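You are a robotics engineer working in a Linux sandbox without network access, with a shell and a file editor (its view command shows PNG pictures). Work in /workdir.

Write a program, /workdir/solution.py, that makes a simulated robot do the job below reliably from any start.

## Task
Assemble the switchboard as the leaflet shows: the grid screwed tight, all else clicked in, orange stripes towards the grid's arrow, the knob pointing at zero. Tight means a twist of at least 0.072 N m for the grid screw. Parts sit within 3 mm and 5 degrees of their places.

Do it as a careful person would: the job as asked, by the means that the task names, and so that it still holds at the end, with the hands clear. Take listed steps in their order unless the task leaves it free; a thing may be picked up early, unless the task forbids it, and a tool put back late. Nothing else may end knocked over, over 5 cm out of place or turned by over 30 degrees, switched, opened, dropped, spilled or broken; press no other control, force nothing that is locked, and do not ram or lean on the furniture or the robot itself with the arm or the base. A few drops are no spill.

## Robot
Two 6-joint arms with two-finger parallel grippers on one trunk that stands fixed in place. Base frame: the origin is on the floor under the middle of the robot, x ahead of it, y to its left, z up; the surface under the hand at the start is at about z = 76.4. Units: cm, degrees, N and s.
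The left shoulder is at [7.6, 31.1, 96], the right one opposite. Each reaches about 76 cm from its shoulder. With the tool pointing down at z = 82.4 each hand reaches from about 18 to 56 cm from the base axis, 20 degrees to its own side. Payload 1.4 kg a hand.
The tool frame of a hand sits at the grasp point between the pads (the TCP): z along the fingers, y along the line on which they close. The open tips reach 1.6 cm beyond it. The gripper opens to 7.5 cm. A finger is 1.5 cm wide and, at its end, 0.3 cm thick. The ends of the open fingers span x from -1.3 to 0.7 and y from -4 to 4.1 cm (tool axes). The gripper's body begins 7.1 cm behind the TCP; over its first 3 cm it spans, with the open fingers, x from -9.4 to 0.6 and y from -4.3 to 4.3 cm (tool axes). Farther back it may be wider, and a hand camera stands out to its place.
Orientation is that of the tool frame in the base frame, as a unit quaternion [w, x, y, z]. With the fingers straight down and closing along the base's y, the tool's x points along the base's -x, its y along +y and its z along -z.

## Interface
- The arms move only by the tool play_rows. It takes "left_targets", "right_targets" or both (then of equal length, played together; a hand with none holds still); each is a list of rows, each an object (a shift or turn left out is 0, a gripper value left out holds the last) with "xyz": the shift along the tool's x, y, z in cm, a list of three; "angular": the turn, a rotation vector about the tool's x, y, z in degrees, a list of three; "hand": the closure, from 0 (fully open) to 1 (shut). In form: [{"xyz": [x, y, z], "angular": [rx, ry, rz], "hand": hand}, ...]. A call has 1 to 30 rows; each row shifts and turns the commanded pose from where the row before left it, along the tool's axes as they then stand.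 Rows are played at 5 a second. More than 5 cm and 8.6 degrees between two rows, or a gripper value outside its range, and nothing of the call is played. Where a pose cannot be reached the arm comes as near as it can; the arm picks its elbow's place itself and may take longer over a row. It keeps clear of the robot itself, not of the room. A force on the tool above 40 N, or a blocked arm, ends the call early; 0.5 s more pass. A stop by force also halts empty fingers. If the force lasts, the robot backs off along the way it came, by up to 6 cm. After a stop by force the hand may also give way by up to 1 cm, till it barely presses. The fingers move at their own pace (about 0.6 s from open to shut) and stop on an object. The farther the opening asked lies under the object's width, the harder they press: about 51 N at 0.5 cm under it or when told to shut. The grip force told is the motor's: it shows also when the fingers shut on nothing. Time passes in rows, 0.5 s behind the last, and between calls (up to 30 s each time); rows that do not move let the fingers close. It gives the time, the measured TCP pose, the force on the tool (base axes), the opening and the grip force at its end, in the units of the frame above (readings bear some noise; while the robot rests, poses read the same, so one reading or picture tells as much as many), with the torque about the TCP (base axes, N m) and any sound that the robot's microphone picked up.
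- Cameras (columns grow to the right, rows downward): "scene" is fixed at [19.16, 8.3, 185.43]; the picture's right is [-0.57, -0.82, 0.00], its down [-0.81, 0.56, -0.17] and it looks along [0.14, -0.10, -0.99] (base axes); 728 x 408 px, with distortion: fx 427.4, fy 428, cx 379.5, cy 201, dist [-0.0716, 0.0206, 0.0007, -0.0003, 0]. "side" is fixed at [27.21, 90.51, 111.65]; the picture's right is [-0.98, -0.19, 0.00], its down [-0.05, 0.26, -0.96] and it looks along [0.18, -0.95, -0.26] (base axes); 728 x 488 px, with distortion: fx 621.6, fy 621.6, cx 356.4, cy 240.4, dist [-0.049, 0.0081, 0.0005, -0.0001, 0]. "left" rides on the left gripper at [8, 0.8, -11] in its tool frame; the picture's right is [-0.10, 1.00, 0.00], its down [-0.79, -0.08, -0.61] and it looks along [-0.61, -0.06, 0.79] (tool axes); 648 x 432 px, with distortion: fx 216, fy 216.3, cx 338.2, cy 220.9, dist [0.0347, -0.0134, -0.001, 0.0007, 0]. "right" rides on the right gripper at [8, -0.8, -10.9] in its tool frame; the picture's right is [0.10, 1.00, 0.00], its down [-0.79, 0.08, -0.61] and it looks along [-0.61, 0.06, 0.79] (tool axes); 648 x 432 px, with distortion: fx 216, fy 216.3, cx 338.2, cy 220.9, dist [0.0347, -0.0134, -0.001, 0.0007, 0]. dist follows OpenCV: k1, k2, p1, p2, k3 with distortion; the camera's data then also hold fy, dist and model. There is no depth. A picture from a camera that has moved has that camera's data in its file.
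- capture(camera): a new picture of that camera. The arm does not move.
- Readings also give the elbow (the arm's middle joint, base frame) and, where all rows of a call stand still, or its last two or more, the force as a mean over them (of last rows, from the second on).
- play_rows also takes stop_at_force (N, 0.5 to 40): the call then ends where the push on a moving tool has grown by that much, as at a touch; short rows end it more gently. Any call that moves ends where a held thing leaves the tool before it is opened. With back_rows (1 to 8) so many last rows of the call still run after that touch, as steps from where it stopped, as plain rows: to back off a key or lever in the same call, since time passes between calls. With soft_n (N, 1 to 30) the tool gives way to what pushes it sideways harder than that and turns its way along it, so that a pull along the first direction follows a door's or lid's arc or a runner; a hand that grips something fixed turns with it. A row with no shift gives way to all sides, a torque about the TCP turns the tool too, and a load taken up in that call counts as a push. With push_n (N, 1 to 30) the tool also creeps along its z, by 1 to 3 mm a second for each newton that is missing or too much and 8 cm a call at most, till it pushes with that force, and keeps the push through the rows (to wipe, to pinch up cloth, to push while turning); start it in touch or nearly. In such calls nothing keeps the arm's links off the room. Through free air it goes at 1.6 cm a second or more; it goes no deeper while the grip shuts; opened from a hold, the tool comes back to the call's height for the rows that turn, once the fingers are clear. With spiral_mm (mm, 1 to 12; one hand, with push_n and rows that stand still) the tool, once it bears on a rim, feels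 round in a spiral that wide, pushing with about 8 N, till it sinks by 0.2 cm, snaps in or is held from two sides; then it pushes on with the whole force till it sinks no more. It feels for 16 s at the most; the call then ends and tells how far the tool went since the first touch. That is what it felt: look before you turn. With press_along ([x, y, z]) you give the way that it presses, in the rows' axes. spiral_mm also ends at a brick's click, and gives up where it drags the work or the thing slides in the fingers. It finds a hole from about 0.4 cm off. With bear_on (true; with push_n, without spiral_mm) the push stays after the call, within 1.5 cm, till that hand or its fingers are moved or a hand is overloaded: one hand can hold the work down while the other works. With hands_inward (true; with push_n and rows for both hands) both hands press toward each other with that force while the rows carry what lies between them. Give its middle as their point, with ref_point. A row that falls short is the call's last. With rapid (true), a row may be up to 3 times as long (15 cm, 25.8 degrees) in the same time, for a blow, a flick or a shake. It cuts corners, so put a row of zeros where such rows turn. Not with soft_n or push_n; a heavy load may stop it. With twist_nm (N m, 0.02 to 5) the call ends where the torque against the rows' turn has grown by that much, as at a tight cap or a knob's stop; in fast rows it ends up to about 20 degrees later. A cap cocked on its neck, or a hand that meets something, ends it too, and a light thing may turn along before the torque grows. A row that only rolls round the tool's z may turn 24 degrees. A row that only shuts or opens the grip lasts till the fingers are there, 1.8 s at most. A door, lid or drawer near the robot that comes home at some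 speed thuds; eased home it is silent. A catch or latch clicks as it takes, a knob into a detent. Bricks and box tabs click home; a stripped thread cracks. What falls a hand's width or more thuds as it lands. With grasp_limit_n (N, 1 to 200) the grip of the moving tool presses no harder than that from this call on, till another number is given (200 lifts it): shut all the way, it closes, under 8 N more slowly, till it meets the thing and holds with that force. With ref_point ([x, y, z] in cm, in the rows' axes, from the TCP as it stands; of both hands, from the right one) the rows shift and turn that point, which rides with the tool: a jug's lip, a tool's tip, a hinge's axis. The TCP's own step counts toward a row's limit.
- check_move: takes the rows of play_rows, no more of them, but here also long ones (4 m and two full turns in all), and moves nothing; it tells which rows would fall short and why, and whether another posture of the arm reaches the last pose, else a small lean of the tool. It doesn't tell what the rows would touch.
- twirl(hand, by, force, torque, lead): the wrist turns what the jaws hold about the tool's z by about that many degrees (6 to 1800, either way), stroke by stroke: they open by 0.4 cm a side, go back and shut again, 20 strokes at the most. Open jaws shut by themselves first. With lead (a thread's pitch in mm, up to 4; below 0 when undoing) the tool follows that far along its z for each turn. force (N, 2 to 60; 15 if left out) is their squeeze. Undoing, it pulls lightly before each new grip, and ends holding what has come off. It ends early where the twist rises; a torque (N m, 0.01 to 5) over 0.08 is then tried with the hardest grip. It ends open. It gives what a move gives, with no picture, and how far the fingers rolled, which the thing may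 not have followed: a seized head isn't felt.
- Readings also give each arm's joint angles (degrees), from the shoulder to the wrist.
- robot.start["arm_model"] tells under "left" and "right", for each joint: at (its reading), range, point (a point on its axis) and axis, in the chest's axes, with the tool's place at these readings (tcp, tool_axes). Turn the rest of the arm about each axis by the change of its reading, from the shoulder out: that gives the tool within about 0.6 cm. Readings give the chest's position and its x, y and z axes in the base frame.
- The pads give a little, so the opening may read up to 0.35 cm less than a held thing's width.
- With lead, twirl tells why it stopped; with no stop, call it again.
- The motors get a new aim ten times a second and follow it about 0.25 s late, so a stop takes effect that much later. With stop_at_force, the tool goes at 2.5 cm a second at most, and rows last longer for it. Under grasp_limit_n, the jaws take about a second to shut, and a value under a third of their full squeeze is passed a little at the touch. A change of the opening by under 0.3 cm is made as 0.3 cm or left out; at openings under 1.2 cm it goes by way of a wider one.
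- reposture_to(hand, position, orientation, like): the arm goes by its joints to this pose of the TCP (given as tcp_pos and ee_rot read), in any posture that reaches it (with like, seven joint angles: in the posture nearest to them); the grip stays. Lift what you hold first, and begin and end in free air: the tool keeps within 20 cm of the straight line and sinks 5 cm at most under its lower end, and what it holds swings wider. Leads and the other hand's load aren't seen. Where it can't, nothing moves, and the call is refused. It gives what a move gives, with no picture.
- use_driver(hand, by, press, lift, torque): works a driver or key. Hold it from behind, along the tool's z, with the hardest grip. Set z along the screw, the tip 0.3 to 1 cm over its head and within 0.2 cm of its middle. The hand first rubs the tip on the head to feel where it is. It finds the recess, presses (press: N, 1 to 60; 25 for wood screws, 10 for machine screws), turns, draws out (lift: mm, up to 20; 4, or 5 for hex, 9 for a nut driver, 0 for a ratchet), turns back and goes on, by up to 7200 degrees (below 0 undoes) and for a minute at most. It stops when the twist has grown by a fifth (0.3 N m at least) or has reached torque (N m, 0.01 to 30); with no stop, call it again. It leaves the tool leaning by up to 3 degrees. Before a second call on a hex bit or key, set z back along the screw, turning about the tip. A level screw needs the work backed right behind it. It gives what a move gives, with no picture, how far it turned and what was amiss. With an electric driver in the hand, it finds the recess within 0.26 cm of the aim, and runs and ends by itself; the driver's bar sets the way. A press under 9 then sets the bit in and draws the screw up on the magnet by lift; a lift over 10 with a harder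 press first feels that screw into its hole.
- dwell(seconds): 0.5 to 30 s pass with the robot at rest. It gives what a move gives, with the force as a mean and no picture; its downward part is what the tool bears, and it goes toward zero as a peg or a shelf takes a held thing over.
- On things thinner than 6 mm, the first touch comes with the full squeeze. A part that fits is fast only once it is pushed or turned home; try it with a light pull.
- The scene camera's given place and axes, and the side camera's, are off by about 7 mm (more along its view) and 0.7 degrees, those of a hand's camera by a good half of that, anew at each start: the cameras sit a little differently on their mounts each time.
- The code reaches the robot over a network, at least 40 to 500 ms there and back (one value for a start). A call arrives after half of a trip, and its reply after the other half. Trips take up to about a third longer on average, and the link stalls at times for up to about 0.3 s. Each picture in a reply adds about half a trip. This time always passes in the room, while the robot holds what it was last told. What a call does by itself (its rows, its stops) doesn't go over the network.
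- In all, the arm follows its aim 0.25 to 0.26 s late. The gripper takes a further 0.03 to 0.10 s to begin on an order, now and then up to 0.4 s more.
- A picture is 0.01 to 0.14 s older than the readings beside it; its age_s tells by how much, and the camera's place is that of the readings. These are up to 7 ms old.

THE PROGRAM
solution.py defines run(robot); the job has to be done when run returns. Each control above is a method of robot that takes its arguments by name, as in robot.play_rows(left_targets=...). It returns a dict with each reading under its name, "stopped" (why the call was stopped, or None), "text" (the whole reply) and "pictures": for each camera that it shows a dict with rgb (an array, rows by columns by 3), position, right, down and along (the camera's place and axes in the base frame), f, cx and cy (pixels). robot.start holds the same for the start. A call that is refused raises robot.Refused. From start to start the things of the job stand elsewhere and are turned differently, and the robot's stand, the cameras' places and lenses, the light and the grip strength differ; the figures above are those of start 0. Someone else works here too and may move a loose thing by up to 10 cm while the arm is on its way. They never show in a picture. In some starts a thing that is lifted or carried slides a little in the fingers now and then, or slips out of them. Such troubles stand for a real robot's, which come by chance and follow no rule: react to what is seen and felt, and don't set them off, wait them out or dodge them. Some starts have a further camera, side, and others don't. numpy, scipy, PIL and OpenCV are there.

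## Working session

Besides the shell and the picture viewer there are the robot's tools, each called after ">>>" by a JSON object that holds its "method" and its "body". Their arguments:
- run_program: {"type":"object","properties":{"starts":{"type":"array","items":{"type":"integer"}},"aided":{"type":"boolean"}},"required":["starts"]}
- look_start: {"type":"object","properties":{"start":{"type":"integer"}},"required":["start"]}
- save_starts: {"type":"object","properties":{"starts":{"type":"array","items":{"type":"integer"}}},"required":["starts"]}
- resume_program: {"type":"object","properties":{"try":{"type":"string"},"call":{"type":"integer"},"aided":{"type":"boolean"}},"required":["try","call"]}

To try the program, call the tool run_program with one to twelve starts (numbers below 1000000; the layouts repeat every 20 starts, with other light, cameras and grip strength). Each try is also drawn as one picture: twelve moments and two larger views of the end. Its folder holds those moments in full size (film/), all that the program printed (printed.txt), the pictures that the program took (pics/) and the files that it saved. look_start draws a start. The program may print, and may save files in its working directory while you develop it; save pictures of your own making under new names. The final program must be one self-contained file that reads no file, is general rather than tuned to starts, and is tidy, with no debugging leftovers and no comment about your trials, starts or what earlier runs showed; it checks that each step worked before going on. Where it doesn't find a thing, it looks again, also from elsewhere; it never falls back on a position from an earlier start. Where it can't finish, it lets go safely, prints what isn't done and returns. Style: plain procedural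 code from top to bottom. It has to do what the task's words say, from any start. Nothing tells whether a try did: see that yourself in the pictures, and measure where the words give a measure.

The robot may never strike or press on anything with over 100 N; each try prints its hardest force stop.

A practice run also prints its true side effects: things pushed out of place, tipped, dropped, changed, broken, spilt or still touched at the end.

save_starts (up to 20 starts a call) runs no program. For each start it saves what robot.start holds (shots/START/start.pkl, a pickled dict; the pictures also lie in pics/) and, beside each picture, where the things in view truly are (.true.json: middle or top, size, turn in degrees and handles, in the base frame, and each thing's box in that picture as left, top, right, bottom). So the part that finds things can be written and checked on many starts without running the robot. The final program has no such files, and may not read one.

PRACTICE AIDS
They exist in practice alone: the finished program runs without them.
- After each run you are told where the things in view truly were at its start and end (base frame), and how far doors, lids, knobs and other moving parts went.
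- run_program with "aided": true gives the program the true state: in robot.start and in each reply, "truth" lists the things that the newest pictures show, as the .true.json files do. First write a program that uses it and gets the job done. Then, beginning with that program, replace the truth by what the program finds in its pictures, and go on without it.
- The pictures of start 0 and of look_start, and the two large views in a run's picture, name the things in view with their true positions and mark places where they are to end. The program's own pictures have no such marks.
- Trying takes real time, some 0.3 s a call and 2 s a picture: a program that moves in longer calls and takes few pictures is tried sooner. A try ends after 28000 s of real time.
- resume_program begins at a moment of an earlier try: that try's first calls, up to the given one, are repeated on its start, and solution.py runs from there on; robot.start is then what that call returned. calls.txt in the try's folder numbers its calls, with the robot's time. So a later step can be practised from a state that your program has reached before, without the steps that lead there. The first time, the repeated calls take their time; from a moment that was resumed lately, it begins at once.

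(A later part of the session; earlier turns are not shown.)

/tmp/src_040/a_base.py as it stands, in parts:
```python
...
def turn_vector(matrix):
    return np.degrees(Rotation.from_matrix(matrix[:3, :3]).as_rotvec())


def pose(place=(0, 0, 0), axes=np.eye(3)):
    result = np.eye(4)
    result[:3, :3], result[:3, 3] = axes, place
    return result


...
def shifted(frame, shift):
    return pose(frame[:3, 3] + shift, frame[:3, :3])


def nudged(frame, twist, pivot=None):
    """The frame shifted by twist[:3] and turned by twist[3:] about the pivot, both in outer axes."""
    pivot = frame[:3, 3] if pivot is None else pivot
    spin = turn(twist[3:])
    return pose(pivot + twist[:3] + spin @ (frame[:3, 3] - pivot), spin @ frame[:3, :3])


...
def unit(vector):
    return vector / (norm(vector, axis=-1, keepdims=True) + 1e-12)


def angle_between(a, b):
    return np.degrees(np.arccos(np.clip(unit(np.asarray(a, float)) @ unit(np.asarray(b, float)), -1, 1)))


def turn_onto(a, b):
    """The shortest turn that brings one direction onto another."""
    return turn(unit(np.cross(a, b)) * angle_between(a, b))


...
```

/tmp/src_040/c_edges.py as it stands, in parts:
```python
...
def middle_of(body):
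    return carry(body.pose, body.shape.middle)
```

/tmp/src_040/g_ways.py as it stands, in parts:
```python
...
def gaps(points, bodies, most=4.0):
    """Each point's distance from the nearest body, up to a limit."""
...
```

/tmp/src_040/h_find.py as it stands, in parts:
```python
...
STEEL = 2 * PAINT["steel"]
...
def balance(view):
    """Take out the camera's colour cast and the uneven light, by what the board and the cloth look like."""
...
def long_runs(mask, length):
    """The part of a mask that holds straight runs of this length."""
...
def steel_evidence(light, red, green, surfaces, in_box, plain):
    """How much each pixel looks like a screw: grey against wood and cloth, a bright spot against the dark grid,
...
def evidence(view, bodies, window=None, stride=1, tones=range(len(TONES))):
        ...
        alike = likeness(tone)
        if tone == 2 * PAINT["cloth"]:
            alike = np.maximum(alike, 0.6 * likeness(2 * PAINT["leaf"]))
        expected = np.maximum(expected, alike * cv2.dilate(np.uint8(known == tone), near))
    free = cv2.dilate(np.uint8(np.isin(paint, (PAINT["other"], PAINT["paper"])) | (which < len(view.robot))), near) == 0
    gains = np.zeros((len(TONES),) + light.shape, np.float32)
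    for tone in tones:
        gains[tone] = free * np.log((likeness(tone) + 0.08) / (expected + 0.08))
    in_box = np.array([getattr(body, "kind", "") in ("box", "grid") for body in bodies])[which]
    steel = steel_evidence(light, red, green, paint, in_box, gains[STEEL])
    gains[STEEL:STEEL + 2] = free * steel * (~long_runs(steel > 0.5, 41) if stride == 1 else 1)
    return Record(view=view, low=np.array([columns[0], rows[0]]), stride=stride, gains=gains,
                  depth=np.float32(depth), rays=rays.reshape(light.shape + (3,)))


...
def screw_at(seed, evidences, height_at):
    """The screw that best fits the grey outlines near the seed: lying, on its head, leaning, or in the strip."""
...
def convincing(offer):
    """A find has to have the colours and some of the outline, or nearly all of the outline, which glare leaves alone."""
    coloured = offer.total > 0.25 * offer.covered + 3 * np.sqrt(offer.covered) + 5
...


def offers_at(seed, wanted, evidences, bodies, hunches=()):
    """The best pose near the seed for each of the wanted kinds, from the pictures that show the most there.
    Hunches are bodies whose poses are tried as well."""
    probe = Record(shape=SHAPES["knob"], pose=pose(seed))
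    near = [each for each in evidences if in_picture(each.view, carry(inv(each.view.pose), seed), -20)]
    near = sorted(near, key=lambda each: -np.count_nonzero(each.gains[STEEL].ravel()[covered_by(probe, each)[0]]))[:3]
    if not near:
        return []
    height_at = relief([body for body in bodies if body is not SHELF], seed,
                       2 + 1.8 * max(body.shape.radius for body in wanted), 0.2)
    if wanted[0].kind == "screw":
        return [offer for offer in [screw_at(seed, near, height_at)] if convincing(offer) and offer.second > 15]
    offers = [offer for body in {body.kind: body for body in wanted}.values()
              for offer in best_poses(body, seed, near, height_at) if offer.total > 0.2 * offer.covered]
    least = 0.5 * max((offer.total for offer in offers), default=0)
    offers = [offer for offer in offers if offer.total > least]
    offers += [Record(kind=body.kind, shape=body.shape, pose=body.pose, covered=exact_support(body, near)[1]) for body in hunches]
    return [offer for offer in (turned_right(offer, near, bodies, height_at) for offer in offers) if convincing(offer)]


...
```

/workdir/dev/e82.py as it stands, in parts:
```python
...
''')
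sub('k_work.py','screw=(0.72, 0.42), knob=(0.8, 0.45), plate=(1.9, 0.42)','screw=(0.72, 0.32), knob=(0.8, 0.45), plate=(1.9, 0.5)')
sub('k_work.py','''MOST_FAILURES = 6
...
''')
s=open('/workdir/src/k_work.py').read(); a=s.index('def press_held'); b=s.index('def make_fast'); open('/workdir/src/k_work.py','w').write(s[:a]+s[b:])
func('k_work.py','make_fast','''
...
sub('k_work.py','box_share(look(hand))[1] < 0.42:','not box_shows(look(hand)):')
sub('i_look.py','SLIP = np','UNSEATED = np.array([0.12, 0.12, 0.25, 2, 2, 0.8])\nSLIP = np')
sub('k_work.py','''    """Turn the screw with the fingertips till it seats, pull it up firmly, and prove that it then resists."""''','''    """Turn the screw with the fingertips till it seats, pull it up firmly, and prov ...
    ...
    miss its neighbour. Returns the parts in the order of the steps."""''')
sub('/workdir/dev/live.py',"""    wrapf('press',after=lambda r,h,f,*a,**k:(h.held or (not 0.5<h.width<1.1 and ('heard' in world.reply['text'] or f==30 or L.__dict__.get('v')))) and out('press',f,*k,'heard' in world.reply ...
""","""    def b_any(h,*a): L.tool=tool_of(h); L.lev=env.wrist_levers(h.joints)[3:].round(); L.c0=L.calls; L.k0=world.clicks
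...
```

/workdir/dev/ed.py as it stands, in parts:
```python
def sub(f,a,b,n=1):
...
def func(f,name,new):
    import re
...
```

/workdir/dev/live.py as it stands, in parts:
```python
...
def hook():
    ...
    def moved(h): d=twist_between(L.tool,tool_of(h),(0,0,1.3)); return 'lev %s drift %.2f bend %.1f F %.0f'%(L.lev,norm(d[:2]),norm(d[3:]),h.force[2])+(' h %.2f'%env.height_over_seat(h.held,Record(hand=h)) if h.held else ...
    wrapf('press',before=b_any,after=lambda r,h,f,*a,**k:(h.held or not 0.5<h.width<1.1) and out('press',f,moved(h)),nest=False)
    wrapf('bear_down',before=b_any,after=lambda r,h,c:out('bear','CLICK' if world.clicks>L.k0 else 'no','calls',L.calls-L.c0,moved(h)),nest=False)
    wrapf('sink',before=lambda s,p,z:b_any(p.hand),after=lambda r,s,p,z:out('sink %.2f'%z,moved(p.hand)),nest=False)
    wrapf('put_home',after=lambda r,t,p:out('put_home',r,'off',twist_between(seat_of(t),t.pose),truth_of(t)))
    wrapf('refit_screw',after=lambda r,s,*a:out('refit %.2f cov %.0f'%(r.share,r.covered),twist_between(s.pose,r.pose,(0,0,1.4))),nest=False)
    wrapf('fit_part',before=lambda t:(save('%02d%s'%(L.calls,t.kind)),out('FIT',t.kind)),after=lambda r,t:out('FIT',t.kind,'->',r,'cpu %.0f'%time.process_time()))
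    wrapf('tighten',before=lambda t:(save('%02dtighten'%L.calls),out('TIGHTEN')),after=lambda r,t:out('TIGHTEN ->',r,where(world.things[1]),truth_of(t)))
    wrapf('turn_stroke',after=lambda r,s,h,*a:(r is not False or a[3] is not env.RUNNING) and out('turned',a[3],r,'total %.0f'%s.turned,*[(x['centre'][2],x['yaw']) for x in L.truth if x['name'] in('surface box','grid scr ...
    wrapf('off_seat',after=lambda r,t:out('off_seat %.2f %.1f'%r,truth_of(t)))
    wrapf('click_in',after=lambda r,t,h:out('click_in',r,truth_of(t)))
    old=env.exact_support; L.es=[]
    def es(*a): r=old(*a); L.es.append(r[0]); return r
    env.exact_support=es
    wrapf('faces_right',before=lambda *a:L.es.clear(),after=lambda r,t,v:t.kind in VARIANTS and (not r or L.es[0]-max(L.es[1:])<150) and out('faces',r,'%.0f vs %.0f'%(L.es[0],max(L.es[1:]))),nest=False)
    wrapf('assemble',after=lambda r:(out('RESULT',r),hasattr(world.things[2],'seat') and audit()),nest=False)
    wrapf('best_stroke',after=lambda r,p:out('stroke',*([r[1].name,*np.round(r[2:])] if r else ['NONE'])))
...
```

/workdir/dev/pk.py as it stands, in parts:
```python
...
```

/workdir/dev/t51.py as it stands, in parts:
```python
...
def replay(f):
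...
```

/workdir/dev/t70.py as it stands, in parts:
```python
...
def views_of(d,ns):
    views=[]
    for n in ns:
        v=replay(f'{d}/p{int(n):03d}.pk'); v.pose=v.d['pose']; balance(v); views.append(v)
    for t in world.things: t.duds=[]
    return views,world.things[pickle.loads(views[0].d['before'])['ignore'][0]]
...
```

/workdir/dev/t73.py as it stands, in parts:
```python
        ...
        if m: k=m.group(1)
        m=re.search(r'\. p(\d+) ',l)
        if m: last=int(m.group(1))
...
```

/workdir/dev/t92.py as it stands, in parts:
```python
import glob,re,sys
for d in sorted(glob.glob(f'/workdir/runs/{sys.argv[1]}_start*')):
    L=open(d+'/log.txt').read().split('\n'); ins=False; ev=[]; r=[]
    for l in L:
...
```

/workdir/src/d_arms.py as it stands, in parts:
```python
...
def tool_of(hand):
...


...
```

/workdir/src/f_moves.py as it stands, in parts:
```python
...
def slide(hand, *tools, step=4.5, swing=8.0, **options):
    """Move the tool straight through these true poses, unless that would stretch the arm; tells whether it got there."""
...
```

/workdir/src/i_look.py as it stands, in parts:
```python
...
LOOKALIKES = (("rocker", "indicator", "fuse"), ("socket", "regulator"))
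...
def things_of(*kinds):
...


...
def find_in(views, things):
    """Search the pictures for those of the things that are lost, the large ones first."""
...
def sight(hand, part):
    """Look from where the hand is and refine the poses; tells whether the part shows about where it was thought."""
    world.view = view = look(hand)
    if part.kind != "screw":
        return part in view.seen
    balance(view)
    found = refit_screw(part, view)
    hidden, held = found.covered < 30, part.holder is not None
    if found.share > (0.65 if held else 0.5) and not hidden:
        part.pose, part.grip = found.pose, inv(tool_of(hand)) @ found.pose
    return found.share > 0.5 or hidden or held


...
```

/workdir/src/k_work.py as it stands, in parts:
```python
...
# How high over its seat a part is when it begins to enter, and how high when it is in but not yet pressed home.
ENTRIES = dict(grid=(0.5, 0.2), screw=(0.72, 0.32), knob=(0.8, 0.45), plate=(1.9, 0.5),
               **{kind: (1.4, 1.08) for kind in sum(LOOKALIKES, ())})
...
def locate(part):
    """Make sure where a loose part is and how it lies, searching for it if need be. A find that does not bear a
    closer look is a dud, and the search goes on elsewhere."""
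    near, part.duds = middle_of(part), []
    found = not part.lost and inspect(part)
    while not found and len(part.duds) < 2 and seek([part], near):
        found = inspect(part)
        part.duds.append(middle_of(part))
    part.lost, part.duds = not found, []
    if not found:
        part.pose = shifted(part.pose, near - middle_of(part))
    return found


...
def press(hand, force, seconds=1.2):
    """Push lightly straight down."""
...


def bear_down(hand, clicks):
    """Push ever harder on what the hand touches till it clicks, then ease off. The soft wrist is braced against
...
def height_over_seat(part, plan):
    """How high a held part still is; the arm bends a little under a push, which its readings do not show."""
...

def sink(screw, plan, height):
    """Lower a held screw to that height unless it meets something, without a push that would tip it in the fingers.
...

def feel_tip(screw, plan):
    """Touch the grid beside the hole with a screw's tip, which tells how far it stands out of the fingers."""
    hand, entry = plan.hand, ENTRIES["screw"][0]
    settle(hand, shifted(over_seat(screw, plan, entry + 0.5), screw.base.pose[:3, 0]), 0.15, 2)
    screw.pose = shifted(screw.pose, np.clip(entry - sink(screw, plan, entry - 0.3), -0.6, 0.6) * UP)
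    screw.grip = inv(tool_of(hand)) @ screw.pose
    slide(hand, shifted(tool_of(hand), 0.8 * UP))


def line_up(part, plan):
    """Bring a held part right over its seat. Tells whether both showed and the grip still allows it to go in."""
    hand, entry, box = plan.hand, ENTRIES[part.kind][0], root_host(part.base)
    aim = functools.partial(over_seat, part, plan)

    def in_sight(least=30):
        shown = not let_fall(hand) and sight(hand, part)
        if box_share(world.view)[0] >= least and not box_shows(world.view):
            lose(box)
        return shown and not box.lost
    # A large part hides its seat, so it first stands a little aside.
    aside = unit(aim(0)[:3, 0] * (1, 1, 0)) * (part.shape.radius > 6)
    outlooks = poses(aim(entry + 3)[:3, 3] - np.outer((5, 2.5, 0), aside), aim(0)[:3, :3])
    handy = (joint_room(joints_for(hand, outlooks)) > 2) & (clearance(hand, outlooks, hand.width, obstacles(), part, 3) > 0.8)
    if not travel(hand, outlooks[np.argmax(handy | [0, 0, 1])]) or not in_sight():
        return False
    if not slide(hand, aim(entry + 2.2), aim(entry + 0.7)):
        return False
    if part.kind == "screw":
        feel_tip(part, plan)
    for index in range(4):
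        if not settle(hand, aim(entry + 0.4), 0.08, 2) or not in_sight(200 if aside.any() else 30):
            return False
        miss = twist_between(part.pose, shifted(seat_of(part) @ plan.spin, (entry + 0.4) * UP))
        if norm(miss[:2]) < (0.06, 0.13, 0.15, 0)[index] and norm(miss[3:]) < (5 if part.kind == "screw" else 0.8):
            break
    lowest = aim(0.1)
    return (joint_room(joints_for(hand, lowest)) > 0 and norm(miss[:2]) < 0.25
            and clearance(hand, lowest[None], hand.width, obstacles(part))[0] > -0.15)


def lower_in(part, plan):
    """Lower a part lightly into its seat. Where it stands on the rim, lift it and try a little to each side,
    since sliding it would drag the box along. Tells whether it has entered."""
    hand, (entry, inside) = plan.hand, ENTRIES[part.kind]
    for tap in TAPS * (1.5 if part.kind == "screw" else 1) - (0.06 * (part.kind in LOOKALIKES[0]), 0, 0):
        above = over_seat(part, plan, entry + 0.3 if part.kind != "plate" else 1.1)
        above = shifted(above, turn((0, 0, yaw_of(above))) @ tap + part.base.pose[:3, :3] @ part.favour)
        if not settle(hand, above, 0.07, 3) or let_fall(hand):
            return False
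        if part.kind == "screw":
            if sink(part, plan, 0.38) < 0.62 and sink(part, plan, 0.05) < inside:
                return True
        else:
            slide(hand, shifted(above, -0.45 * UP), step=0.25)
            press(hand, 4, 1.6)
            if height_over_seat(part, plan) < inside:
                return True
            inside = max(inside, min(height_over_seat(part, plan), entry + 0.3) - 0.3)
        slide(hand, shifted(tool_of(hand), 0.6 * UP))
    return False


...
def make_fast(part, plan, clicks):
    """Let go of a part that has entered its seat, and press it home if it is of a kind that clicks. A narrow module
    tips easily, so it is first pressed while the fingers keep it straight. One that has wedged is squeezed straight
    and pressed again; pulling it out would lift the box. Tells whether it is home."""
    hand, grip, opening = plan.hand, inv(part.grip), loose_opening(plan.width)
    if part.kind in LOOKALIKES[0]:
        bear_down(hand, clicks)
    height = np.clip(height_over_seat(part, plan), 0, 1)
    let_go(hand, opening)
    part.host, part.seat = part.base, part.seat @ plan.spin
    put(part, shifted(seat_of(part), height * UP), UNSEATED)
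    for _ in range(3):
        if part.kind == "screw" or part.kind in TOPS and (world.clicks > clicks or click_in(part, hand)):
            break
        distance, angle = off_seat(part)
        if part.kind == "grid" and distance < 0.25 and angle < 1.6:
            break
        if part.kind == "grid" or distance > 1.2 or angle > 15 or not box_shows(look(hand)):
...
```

View /workdir/v/t.png

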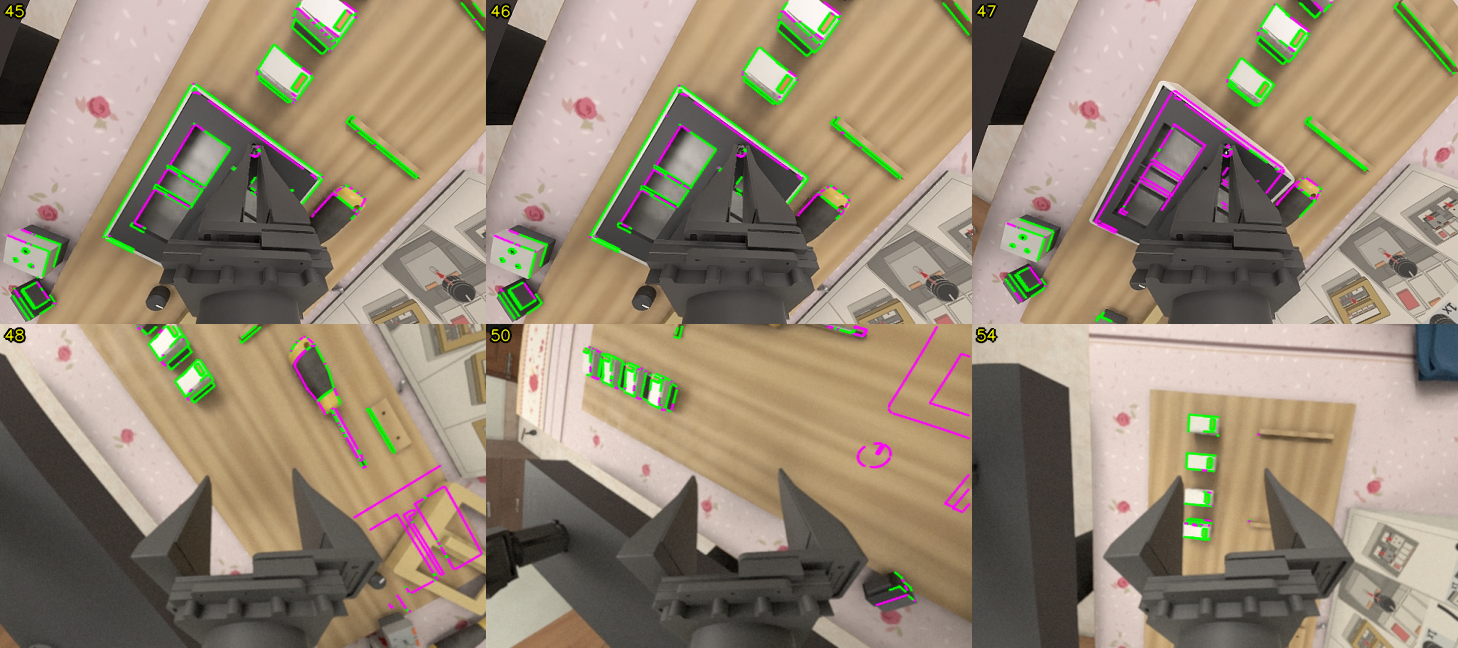

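```bash
cd /workdir; cat dev/ed.py; cat > /tmp/e1.py <<'E'
import sys; sys.path.insert(0,'/workdir/dev')
from ed import *
import re
p='/workdir/src/k_work.py'; s=open(p).read()
s=re.sub(r'def sink\(screw.*?\n\n\n','',s,flags=re.S,count=1); open(p,'w').write(s)
sub('k_work.py','screw=(0.72, 0.32)','screw=(0.72, 0.5)')
func('k_work.py','feel_tip','''def feel_tip(screw, plan):
    """Touch the grid beside the hole with a screw's tip, which tells how far it stands out of the fingers."""
    hand = plan.hand
    slide(hand, shifted(tool_of(hand), screw.base.pose[:3, 0]))
    press(hand, 4)
    screw.pose = shifted(screw.pose, np.clip(ENTRIES["screw"][0] - height_over_seat(screw, plan), -0.6, 0.6) * UP)
    screw.grip = inv(tool_of(hand)) @ screw.pose
    slide(hand, shifted(tool_of(hand), 0.8 * UP))


def start_thread(screw, plan):
    """The corner of a leaning fingertip meets the grid before the screw meets its thread: right the hand a little."""
    hand = plan.hand
    lean = turn_vector(turn_onto(-tool_of(hand)[:3, 2], UP))
    if height_over_seat(screw, plan) > 0.22 and norm(lean) > 10:
        slide(hand, nudged(tool_of(hand), np.r_[0, 0, 0, 9 * unit(lean)], screw.pose[:3, 3]), swing=3)
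        press(hand, 4)
''')
sub('k_work.py','''        if part.kind == "screw":
            if sink(part, plan, 0.38) < 0.62 and sink(part, plan, 0.05) < inside:
                return True
        else:
            slide(hand, shifted(above, -0.45 * UP), step=0.25)
            press(hand, 4, 1.6)
            if height_over_seat(part, plan) < inside:
                return True
            inside = max(inside, min(height_over_seat(part, plan), entry + 0.3) - 0.3)
''','''        slide(hand, shifted(above, -0.45 * UP), step=0.25)
        press(hand, 4, 1.6)
        if height_over_seat(part, plan) < inside:
            return True
        inside = max(inside, min(height_over_seat(part, plan), entry + 0.3) - 0.3)
''')
sub('k_work.py','''    if part.kind in LOOKALIKES[0]:
        bear_down(hand, clicks)
    height''','''    if part.kind in LOOKALIKES[0]:
        bear_down(hand, clicks)
    elif part.kind == "screw":
        start_thread(part, plan)
    height''')
sub('k_work.py','len(part.duds) < 2','len(part.duds) < 4')
sub('i_look.py','return found.share > 0.5 or hidden or held','return found.share > 0.25 or hidden or held')
sub('h_find.py','''    in_box = np.array([getattr(body, "kind", "") in ("box", "grid") for body in bodies])[which]
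    steel = steel_evidence(light, red, green, paint, in_box, gains[STEEL])
    gains[STEEL:STEEL + 2] = free * steel * (~long_runs(steel > 0.5, 41) if stride == 1 else 1)
''','''    kinds = np.array([getattr(body, "kind", "") for body in bodies])[which]
    steel = steel_evidence(light, red, green, paint, np.isin(kinds, ("box", "grid")), gains[STEEL])
    free &= cv2.dilate(np.uint8(kinds == "driver"), np.ones((25 // stride,) * 2, np.uint8)) == 0
    gains[STEEL:STEEL + 2] = free * steel * (~long_runs(steel > 0.5, 41) if stride == 1 else 1)
''')
sub('h_find.py','''        return [offer for offer in [screw_at(seed, near, height_at)] if convincing(offer) and offer.second > 15]
''','''        offer, drivers = screw_at(seed, near, height_at), [body for body in bodies if getattr(body, "kind", "") == "driver"]
        return [offer] * int(convincing(offer) and offer.second > 15 and gaps(middle_of(offer)[None], drivers)[0] > 1)
''')
E
python3 /tmp/e1.py; sed -n '/^def scenery/,/^$/p' src/*.py; ls dev/*.py | wc -l
```

```text
def sub(f,a,b,n=1):
    f='/workdir/src/'+f if '/' not in f else f
    s=open(f).read(); assert s.count(a)>=1,(f,a); open(f,'w').write(s.replace(a,b,n))
def func(f,name,new):
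    import re
    f='/workdir/src/'+f; s=open(f).read(); m=re.search(r'^def %s\(.*?(?=^\n\n|\Z)'%name,s,re.S|re.M); assert m,name
    open(f,'w').write(s[:m.start()]+new.strip('\n')+'\n'+s[m.end():])
def scenery(but=()):
    """All that is known to lie or stand about."""
    things = [thing for thing in world.things if not thing.lost and thing not in but]
    return things + [TABLE, SHELF] + [Record(shape=SURROUNDINGS, pose=board.pose) for board in world.things[:1]]

100
```

```bash
cd /workdir/dev; cat > t93.py <<'E'
# replay the first search for the screws
from t51 import *
import re
for d in sorted(glob.glob(f'/workdir/runs/{sys.argv[1]}_start*')):
    if len(sys.argv)>2 and d.split('start')[-1] not in sys.argv[2:]: continue
    t=open(d+'/log.txt').read(); a=t.index('seek screw screw'); ns=re.findall(r'\. p(\d+) ',t[a:t.index('seek ->',a)])
    views=[]
    for n in ns:
        v=replay(f'{d}/p{int(n):03d}.pk'); v.pose=v.d['pose']; things_of('driver')[0].shape=DRIVER_WITH_BERTH; balance(v); views.append(v)
    S=things_of('screw')
    for x in world.things: x.duds=[]
    for s in S: s.lost=True
    T=np.array([x['centre'] for v in views for x in v.d['truth'] if x['name']=='grid screw'] or [[0,0,0]]); k=0
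    while k<len(views) and any(s.lost for s in S):
        k+=2 if k<4 else 3; find_in(views[max(0,k-4):k],S)
    print(d.split('start')[-1],len(ns),'used',k,[('LOST' if s.lost else '%.1f t%.0f'%(norm(T-middle_of(s),axis=1).min(),angle_between(s.pose[:3,2],UP))) for s in S],flush=True)
E
(python3 t93.py 043 > /tmp/a.txt 2>&1 &) ; python3 t93.py 040; sleep 5; cat /tmp/a.txt
```

```text
10 2 used 2 ['0.9 t77', '0.8 t78']
11 2 used 2 ['0.4 t0', '0.4 t78']
12 2 used 2 ['1.0 t79', '0.7 t0']
13 2 used 2 ['0.9 t0', '0.9 t0']
14 2 used 2 ['0.9 t0', '0.9 t0']
16 2 used 2 ['0.5 t76', '0.4 t76']
17 2 used 2 ['0.8 t0', '0.8 t0']
18 2 used 2 ['0.5 t0', '0.5 t1']
22 2 used 2 ['0.8 t0', '0.8 t0']
5 2 used 2 ['1.1 t0', '1.0 t77']
6 2 used 2 ['0.6 t179', '0.6 t79']
7 2 used 2 ['1.1 t0', '1.1 t0']
20 2 used 2 ['0.6 t0', '0.6 t0']
21 4 used 4 ['0.6 t0', '0.3 t79']
23 4 used 4 ['0.9 t0', '0.8 t176']
24 2 used 2 ['0.6 t0', '0.7 t0']
26 2 used 2 ['1.0 t179', '1.1 t78']
28 2 used 2 ['0.8 t180', '0.8 t106']
29 2 used 2 ['1.3 t37', '1.2 t0']
30 2 used 2 ['0.8 t75', '0.7 t107']
31 2 used 2 ['0.4 t0', '0.3 t77']
```

```bash
cd /workdir; tail -3 /tmp/a.txt; grep -E "FIT .* -> False" runs/043_start39/log.txt; W=150 L=34 X="afresh" ./sec 043 39 indicator 1
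```

```text
31 2 used 2 ['0.4 t0', '0.3 t77']
35 2 used 2 ['0.7 t60', '0.8 t80']
36 2 used 2 ['0.5 t77', '0.6 t76']
  537 c311  FIT screw -> False cpu 129
  750 c426  FIT screw -> False cpu 174
 1014 c615  FIT rocker -> False cpu 226
 1435 c905  FIT indicator -> False cpu 281
c666 FIT indicator
c669 . p201 l fus:44/0.3 MISSED fuse 
c671 inspect False indicator[30.6, 22.7, 78.9] yaw 2 tilt 1 TRUE d[20.27 -14.66 -0.32] yaw 154 tilt 90
c671 seek indicator
c675 seek -> True
c675 indicator[50.8, 8.2, 78.8] yaw -23 tilt 88 TRUE d[0.1 -0.2 -0.16] yaw 154 tilt 90
c679 inspect True indicator[50.8, 8.2, 78.6] yaw -22 tilt 88 TRUE d[0.06 -0.15 -0.01] yaw 154 tilt 90
c679 plan left stage cost 5.9 tilt 28 hold 60 w4.6 open 6.2 pad [0.1 1.08] away [0. 0. 3.5] rest [31.61 24. 77.31] 0
c689 take True w 4.52 g 57.6 slip [0.03 -0.01 -0.04 -0.14 -1.33 0.23] TRUE d[-0.03 0.02 0.03] yaw 64 tilt 90
c692 . p210 l ind:101/0.9 fus:41/0.1 MISSED fuse 
c697 set_down indicator[31.6, 24.0, 78.8] yaw -177 tilt 0
c699 . p211 l roc:30/0.0 MISSED rocker 
c701 . p212 l roc:32/0.0 MISSED rocker 
c701 inspect True indicator[30.8, 25.1, 78.6] yaw -8 tilt 86 TRUE d[0.14 -0.17 -0.] yaw -16 tilt 90
c701 plan left stage cost 4.8 tilt 38 hold 48 w4.6 open 6.2 pad [0.1 1.08] away [0. 0. 3.5] rest [31.61 24. 77.31] 0
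c705 . p214 l roc:36/0.0 MISSED rocker 
c710 take True w 4.52 g 57.3 slip [-0.05 -0.01 0.03 -0.13 0.17 0.1] TRUE d[0.05 -0.13 0.15] yaw -41 tilt 90
c712 . p216 l roc:38/0.2 ind:70/0.9 MISSED rocker 
c717 set_down indicator[31.6, 24.0, 78.8] yaw -165 tilt 0
c721 inspect True indicator[31.3, 22.9, 78.9] yaw -178 tilt 1 TRUE d[0.16 -0.02 -0.05] yaw -178 tilt 0
c721 plan left HOME cost 0.8 tilt 1 hold 0 w4.6 open 6.2 pad [0.1 1.08] away [0. 0. 3.5]
c725 . p220 l roc:39/0.0 MISSED rocker 
c729 . p221 l box:45/0.4 roc:35/0.1 ind:92/0.8 MISSED box rocker ALL OFF
c731 . p222 l box:46/0.3 roc:33/0.0 ind:92/0.8 MISSED box rocker ALL OFF
c731 take True w 4.52 g 58.0 slip [0.02 -0.01 -0.02 -0.07 -0.85 0.2] TRUE d[0.14 0.06 0.11] yaw -179 tilt 0
c733 . p223 l ind:96/0.7 reg:84/0.0 MISSED regulator 
c739 line_up True off [0.05 -0.05 1.8 -0.18 -0.17 -0.02] TRUE d[0.05 0.08 0.15] yaw -177 tilt 1
c743 press 4 lev [3. -3. -0.] drift 0.07 bend 0.3 F 4 h 1.37
c747 press 4 lev [3. -3. 0.] drift 0.02 bend 0.0 F 4 h 1.40
c751 press 4 lev [3. -3. -0.] drift 0.01 bend 0.0 F 4 h 1.37
c757 press 4 lev [3. -3. -0.] drift 0.04 bend 0.0 F 4 h 1.35
c763 press 4 lev [3. -3. -0.] drift 0.01 bend 0.0 F 3 h 1.35
c768 press 4 lev [3. -3. -0.] drift 0.05 bend 0.2 F 4 h 1.42
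c772 . p226 l ind:96/0.7 reg:84/0.0 MISSED regulator 
```

```bash
cd /workdir; for s in 20 23 24 26 28 29 30 31 35 36 39; do echo "== $s $(grep AUDIT runs/043_start$s/log.txt | cut -d' ' -f3- | sed -E 's/ +/ /g' | cut -c1-330)"; sed -n '/FIT rocker/,$p' runs/043_start$s/log.txt | grep -E "take False|inspect False|plan NONE|line_up False|put_home False|click_in False|off_seat|stopped in|seek -> False|FAILED|thud|Not done" | sed -E 's/ +/ /g' | cut -d' ' -f3-5 | tr '\n' ';' | cut -c1-420; echo; done
```

```text
== 20 c1102 AUDIT scr? indicator [-0.13 -0.02 0.05] yaw 0.0 tilt 2 fuse [-0.02 0.01 0.1 ] yaw 0.0 tilt 2
c1094 slide FAILED;c1094 slide FAILED;c1094 settle FAILED;

== 23 c797 AUDIT screw [-6.1 -7.2 -2.9] yaw 0 tilt 78 rocker [-0.1 0.1 0.1] yaw 0.0 tilt 1 indicator [-0. 0.1 0.15] yaw 0.0 tilt 2 fuse [-0.1 0.1 0.1] yaw 0.0 tilt 2

== 24 c829 AUDIT scr? screw [-1.66 -7.07 -2.9 ] yaw 0 tilt 78 fuse [ 0.1 -0.03 0.1 ] yaw 0.0 tilt 2
c649 sight FAILED;c650 take False;c658 sight FAILED;c659 take False;

== 26 c993 AUDIT scr? scr?

== 28 c1097 AUDIT scr? fuse [0.2 0.06 0. ] yaw 0.0 tilt 0 socket [0.17 0.07 0. ] yaw 0.0 tilt 0
c815 inspect False;

== 29 c1003 AUDIT scr? rocker [ 0.05 -0.07 0. ] yaw 1.0 tilt 2 rocker [ 0.09 -0.07 0. ] yaw 0.0 tilt 2 indicator [ 0.21 -0.07 -0.05] yaw 0.0 tilt 0 fuse [ 0.1 -0.03 0.1 ] yaw 0.0 tilt 2 socket [ 0.17 -0.03 0. ] yaw 0.0 tilt 0
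c550 slide FAILED;c550 line_up False;c550 put_home False;c651 inspect False;c771 slide FAILED;c786 said: stopped;c786 travel FAILED;c786 line_up False;c786 put_home False;

== 30 c1108 AUDIT screw [-6.38 7.08 -2.9 ] yaw 0 tilt 78 scr?
c903 click_in False;c907 off_seat 0.28;

== 31 c969 AUDIT knob [0.08 0.08 0.05] yaw -5.0 tilt 0 screw [ 4.32 -0.21 0.7 ] yaw 0 tilt 78 rocker [0.1 0.1 0.1] yaw 0.0 tilt 1 rocker [0.13 0.08 0.1 ] yaw 0.0 tilt 1 indicator [ 0.09 0.15 -0.05] yaw 0.0 tilt 0
c592 inspect False;

== 35 c1116 AUDIT knob [ 0.13 -0.13 0.05] yaw 1.0 tilt 0 screw [-7.47 5.43 -2.9 ] yaw 0 tilt 78 scr? rocker [ 0.15 -0.07 0.1 ] yaw 1.0 tilt 2 rocker [ 0.2 -0.07 0.1 ] yaw 0.0 tilt 1 indicator [ 0.21 -0.07 0.05] yaw 0.0 tilt 1 fuse [ 0.2 -0.14 0. ] yaw 0.0 tilt 1 regulator [ 0.13 -0.13 0. ] yaw 0.0 tilt 0

== 36 c811 AUDIT screw [ 5.11 7.01 -2.9 ] yaw 0 tilt 78 scr? rocker [ 0.07 -0.16 0. ] yaw -1.0 tilt 1 rocker [ 0.16 -0.13 0. ] yaw 0.0 tilt 1 rocker [ 0.1 -0.15 0. ] yaw 0.0 tilt 1 rocker [ 0.13 -0.14 0. ] yaw 0.0 tilt 1

== 39 c1081 AUDIT scr? screw [ 7.55 -4.81 -2.9 ] yaw 0 tilt 78 rocker [ 0.18 -0.01 0. ] yaw 0.0 tilt 0 rocker [0.1 2.59 0.1 ] yaw 0.0 tilt 1 indicator [-3.13 21.78 -2.25] yaw 36.0 tilt 0
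c432 sight FAILED;c433 take False;c437 inspect False;c559 sight FAILED;c560 take False;c587 inspect False;c595 inspect False;c601 inspect False;c609 inspect False;c615 plan NONE;c615 plan NONE;c615 plan NONE;c671 inspect False;c851 put_home False;c861 inspect False;c869 inspect False;c879 sight FAILED;c880 take False;c884 inspect False;c892 inspect False;c905 inspect False;
```

```bash
cd /workdir; W=140 L=60 X="afresh\|MISSED\|ALL OFF" ./sec 043 39 rocker 1 | head -30;  W=140 L=60 X="afresh\|MISSED\|ALL OFF" ./sec 043 39 rocker 4; 
```

```text
c426 FIT rocker
c430 inspect True rocker[30.4, 28.5, 79.0] yaw 2 tilt 0 TRUE d[-0.13 -0.03 0.02] yaw 3 tilt 0
c430 plan left HOME cost 0.8 tilt 6 hold 6 w4.6 open 6.2 pad [0.1 1.08] away [0. 0. 3.5]
c432 sight FAILED rocker (np.int64(80), 0)
c433 take False w 6.2 g 0.0 moved [-0. -0. 0. 0. -0. 0.] TRUE d[-0.28 5.76 0.02] yaw 3 tilt 0
c437 inspect False rocker[30.4, 28.5, 79.0] yaw 2 tilt 0 TRUE d[-0.28 5.78 0.02] yaw 3 tilt 0
c437 seek rocker
c439 . p135 l ind:66/0.4 
c441 seek -> True
c441 rocker[36.3, 30.2, 79.0] yaw 2 tilt 1 TRUE d[-0.17 -0.06 0.05] yaw 3 tilt 0
c445 inspect True rocker[36.3, 30.2, 79.0] yaw 2 tilt 0 TRUE d[-0.21 -0.05 0.03] yaw 3 tilt 0
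c445 plan left HOME cost 1.0 tilt 0 hold 0 w4.6 open 6.2 pad [0.1 1.08] away [0. 0. 3.5]
c455 take True w 4.5 g 58.3 slip [-0.06 -0.01 0.02 -0.13 -0.62 0.19] TRUE d[-0.2 -0.02 -0.03] yaw 2 tilt 0
c457 . p142 l roc:77/0.7 ind:43/0.4 
c463 line_up True off [0.04 -0. 1.74 0.16 -0.05 0.24] TRUE d[-0.06 0.08 0.01] yaw 4 tilt 1
c465 press 4 lev [2. -3. 0.] drift 0.05 bend 0.0 F 3 h 0.99
c468 bear CLICK calls 3 lev [2. -3. 0.] drift 0.06 bend 0.3 F 4 h 0.07
c470 put_home True off [0. 0. 0. 0. 0. -0.] TRUE d[0.08 -0.09 0.05] yaw 2 tilt 2
c470 FIT rocker -> True cpu 186
c552 FIT rocker
c557 inspect True rocker[18.5, -22.5, 77.8] yaw -99 tilt 176 TRUE d[16.97 30.26 3.59] yaw 3 tilt 2
c557 plan right stage cost 22.6 tilt 9 hold 174 w4.6 open 6.2 pad [0.1 1.08] away [0.54 0.07 3.46] rest [28.61 -15. 80.59] 180
c559 sight FAILED rocker (np.int64(0), np.float64(0.0))
c560 take False w 6.2 g 0.0 moved [-0. 0. 0. 0. -0. 0.] TRUE d[17.02 30.25 3.59] yaw 3 tilt 2
c564 . p165 r fus:60/0.4 
c564 inspect True rocker[18.7, -22.4, 78.0] yaw 81 tilt 171 TRUE d[16.83 30.1 3.39] yaw 3 tilt 2
c564 plan right stage cost 20.2 tilt 21 hold 150 w4.6 open 6.2 pad [-0.3 1.08] away [1.22 -0.3 3.27] rest [50.52 7.46 78.55] 90
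c575 take True w 4.52 g 58.1 slip [-0.02 -0.01 0.12 -0.08 0.05 -0.01] TRUE d[15.71 30.22 0.4] yaw 3 tilt 2
c582 set_down rocker[51.1, 9.0, 78.6] yaw 159 tilt 90
c587 inspect False rocker[51.1, 9.0, 78.6] yaw 159 tilt 90 TRUE d[-15.59 -1.28 2.83] yaw 3 tilt 2
c587 seek rocker
c591 seek -> True
c591 rocker[50.9, 8.3, 78.6] yaw -22 tilt 87 TRUE d[-15.34 -0.55 2.75] yaw 3 tilt 2
c595 inspect False rocker[50.9, 8.3, 78.6] yaw -22 tilt 87 TRUE d[-15.32 -0.55 2.75] yaw 3 tilt 2
c595 seek rocker
c599 seek -> True
c599 rocker[14.8, 24.7, 78.3] yaw 98 tilt 8 TRUE d[15.88 -1.96 0.78] yaw 2 tilt 0
c600 . p178 l gri:40/0.4 
c601 inspect False rocker[14.8, 24.7, 78.3] yaw 98 tilt 8 TRUE d[15.87 -1.95 0.78] yaw 2 tilt 0
c601 seek rocker
c605 seek -> True
c605 rocker[50.9, 8.3, 78.7] yaw 157 tilt 88 TRUE d[-15.3 -0.56 2.72] yaw 3 tilt 2
c609 inspect False rocker[50.9, 8.3, 78.7] yaw 157 tilt 88 TRUE d[-15.32 -0.57 2.73] yaw 3 tilt 2
c609 seek rocker
c613 seek -> True
c613 rocker[14.9, 24.4, 78.4] yaw 95 tilt 10 TRUE d[15.8 -1.69 0.74] yaw 2 tilt 0
c615 inspect True rocker[14.9, 24.3, 78.3] yaw -81 tilt 11 TRUE d[15.81 -1.61 0.77] yaw 2 tilt 0
c615 plan NONE
c615 plan NONE
c615 plan NONE
c615 FIT rocker -> False cpu 226
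```

```bash
cd /workdir; grep -B3 -A8 "c786 .*said" runs/043_start29/log.txt | sed -E 's/ +/ /g' | cut -c1-200; grep -B8 "c550 .*slide FAILED" runs/043_start29/log.txt | sed -E 's/ +/ /g' | cut -c1-200;  grep -B6 "c771 .*slide FAILED" runs/043_start29/log.txt | sed -E 's/ +/ /g' | cut -c1-200; grep -B4 -A6 "c1094 .*settle FAILED" runs/043_start20/log.txt | sed -E 's/ +/ /g' | cut -c1-200
```

```text
 1346 c779 . p183 r 
 1354 c785 . p184 r soc:84/0.8 
 1354 c785 take True w 4.51 g 54.9 slip [-0.01 0. -0.02 -0.21 0.13 0.21] TRUE d[-0.1 -0.03 0.04] yaw 11 tilt 0
 1356 c786 said: stopped in row 5 (right hand): the held thing left the tool
 1356 c786 travel FAILED right
 1356 c786 line_up False off [ -4.11 -19.24 -2.64 -0.59 -0.5 5.69] TRUE d[-6.94 -4.69 0.11] yaw 21 tilt 17
 1356 c786 put_home False off [ -4.11 -19.24 -2.64 -0.59 -0.5 5.69] TRUE d[-6.94 -4.69 0.11] yaw 21 tilt 17
 1356 c786 seek socket
 1358 c788 . p185 r 
 1361 c790 . p186 r roc:30/0.4 fus:92/0.3 MISSED fuse 
 1361 c790 seek -> True
 1361 c790 socket[30.6, -16.2, 78.4] yaw 22 tilt 15 TRUE d[0.05 0.07 0.03] yaw 21 tilt 17
 966 c537 . p126 l 
 967 c539 . p127 l 
 975 c545 . p128 l roc:80/0.8 
 975 c545 take True w 4.51 g 54.7 slip [-0.05 -0. -0.1 0.1 -1.31 -0.13] TRUE d[-0.08 0.09 0.08] yaw 2 tilt 0
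 980 c548 afresh box [0.92 0.07 0.05 0.1 0.12 1.11] 725/0.79
 980 c548 . p129 l roc:75/0.6 ALL OFF
 983 c550 afresh box [0.92 0.08 0.05 0.11 0.12 1.1 ] 716/0.80
 983 c550 . p130 l roc:75/0.6 ALL OFF
 983 c550 slide FAILED left room -7 F [-2. 1. -1.]
 1291 c746 line_up True off [-0.05 -0.02 1.79 -0.28 -0.18 0.16] TRUE d[-0.03 -0.06 0.07] yaw 2 tilt 1
 1297 c750 press 4 lev [-2. -1. 0.] drift 0.04 bend 0.3 F 3 h 0.83
 1315 c762 bear no calls 12 lev [-2. -1. -0.] drift 0.17 bend 0.9 F 8 h 0.21
 1318 c765 . p179 r 
 1324 c768 press 4 lev [-2. -1. -0.] drift 0.07 bend 0.2 F 1 dz -1.05
 1330 c771 bear CLICK calls 3 lev [-2. -1. -0.] drift 0.07 bend 0.0 F 4 dz -0.28
 1330 c771 slide FAILED right room -2 F [-2. -1. 4.]
 1694 c1090 press 4 lev [-2. -1. -0.] drift 0.16 bend 0.4 F 2 h 0.34
 1697 c1093 . p231 r 
 1698 c1094 slide FAILED right room -7 F [-1. -1. -0.]
 1698 c1094 slide FAILED right room -7 F [-1. -1. -0.]
 1698 c1094 settle FAILED F [-1. -1. -0.]
 1701 c1095 press 4 lev [-2. -1. -0.] drift 0.07 bend 0.2 F 0 dz -1.63
 1708 c1099 bear CLICK calls 4 lev [-2. -1. -0.] drift 0.21 bend 0.4 F 6 dz -0.92
 1710 c1100 click_in True TRUE d[-0.11 0. -0.2 ] yaw 6 tilt 0
 1710 c1100 put_home True off [-0. -0. -0. 0. 0. -0.] TRUE d[-0.04 -0.07 0.15] yaw 6 tilt 0
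 1710 c1100 FIT plate -> True cpu 208
 1713 c1102 . p232 r 
```

```bash
cd /workdir; W=140 L=100 X="afresh\|MISSED\|ALL OFF" ./sec 043 39 indicator 1 | sed -n '14,48p' | cut -c1-120; cd dev; S=2 CROP=220,110,460,290 C=2 python3 pk.py 043 39 224 225 226 227
```

```text
c721 inspect True indicator[31.3, 22.9, 78.9] yaw -178 tilt 1 TRUE d[0.16 -0.02 -0.05] yaw -178 tilt 0
c721 plan left HOME cost 0.8 tilt 1 hold 0 w4.6 open 6.2 pad [0.1 1.08] away [0. 0. 3.5]
c731 take True w 4.52 g 58.0 slip [0.02 -0.01 -0.02 -0.07 -0.85 0.2] TRUE d[0.14 0.06 0.11] yaw -179 tilt 0
c739 line_up True off [0.05 -0.05 1.8 -0.18 -0.17 -0.02] TRUE d[0.05 0.08 0.15] yaw -177 tilt 1
c743 press 4 lev [3. -3. -0.] drift 0.07 bend 0.3 F 4 h 1.37
c747 press 4 lev [3. -3. 0.] drift 0.02 bend 0.0 F 4 h 1.40
c751 press 4 lev [3. -3. -0.] drift 0.01 bend 0.0 F 4 h 1.37
c757 press 4 lev [3. -3. -0.] drift 0.04 bend 0.0 F 4 h 1.35
c763 press 4 lev [3. -3. -0.] drift 0.01 bend 0.0 F 3 h 1.35
c768 press 4 lev [3. -3. -0.] drift 0.05 bend 0.2 F 4 h 1.42
c779 line_up True off [0.05 -0.09 1.83 -0.14 -0.06 0.07] TRUE d[0.04 0.11 0.11] yaw -177 tilt 2
c782 press 4 lev [3. -3. 0.] drift 0.00 bend 0.0 F 4 h 1.37
c788 press 4 lev [3. -3. -0.] drift 0.04 bend 0.0 F 4 h 1.37
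c793 press 4 lev [3. -3. -0.] drift 0.01 bend 0.0 F 4 h 1.33
c799 press 4 lev [3. -3. -0.] drift 0.03 bend 0.0 F 4 h 1.36
c804 press 4 lev [3. -3. -0.] drift 0.01 bend 0.0 F 5 h 1.36
c809 press 4 lev [3. -3. 0.] drift 0.02 bend 0.1 F 4 h 1.33
c817 line_up True off [-0.01 0.03 1.8 0.12 0.12 -0.21] TRUE d[-0. 0.1 0.14] yaw -177 tilt 2
c822 press 4 lev [3. -3. -0.] drift 0.03 bend 0.1 F 4 h 1.36
c827 press 4 lev [3. -3. -0.] drift 0.02 bend 0.0 F 4 h 1.38
c833 press 4 lev [3. -3. 0.] drift 0.03 bend 0.0 F 5 h 1.36
c838 press 4 lev [3. -3. -0.] drift 0.03 bend 0.2 F 4 h 1.31
c844 press 4 lev [3. -3. 0.] drift 0.03 bend 0.1 F 4 h 1.30
c849 press 4 lev [3. -3. -0.] drift 0.07 bend 0.1 F 4 h 1.33
c851 put_home False off [0.04 -0.22 3.31 0.18 -0.93 -179.97] TRUE d[0.04 0.14 0.12] yaw -177 tilt 1
c857 set_down indicator[31.6, 24.0, 78.9] yaw -141 tilt 0
c861 inspect False indicator[31.6, 24.0, 78.9] yaw -141 tilt 0 TRUE d[0.04 0.12 0.02] yaw -141 tilt 0
c861 seek indicator
c865 seek -> True
c865 indicator[31.6, 24.1, 79.0] yaw -142 tilt 5 TRUE d[0.04 0.03 -0.16] yaw -141 tilt 0
c869 inspect False indicator[31.6, 24.1, 79.0] yaw -142 tilt 5 TRUE d[0.05 -0.01 -0.16] yaw -141 tilt 0
c869 seek indicator
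c873 seek -> True
c873 indicator[33.3, 22.1, 79.0] yaw 42 tilt 6 TRUE d[-1.6 1.95 -0.16] yaw -141 tilt 0
c877 inspect True indicator[33.3, 22.0, 78.9] yaw 41 tilt 1 TRUE d[-1.66 2.06 -0.05] yaw -141 tilt 0
```

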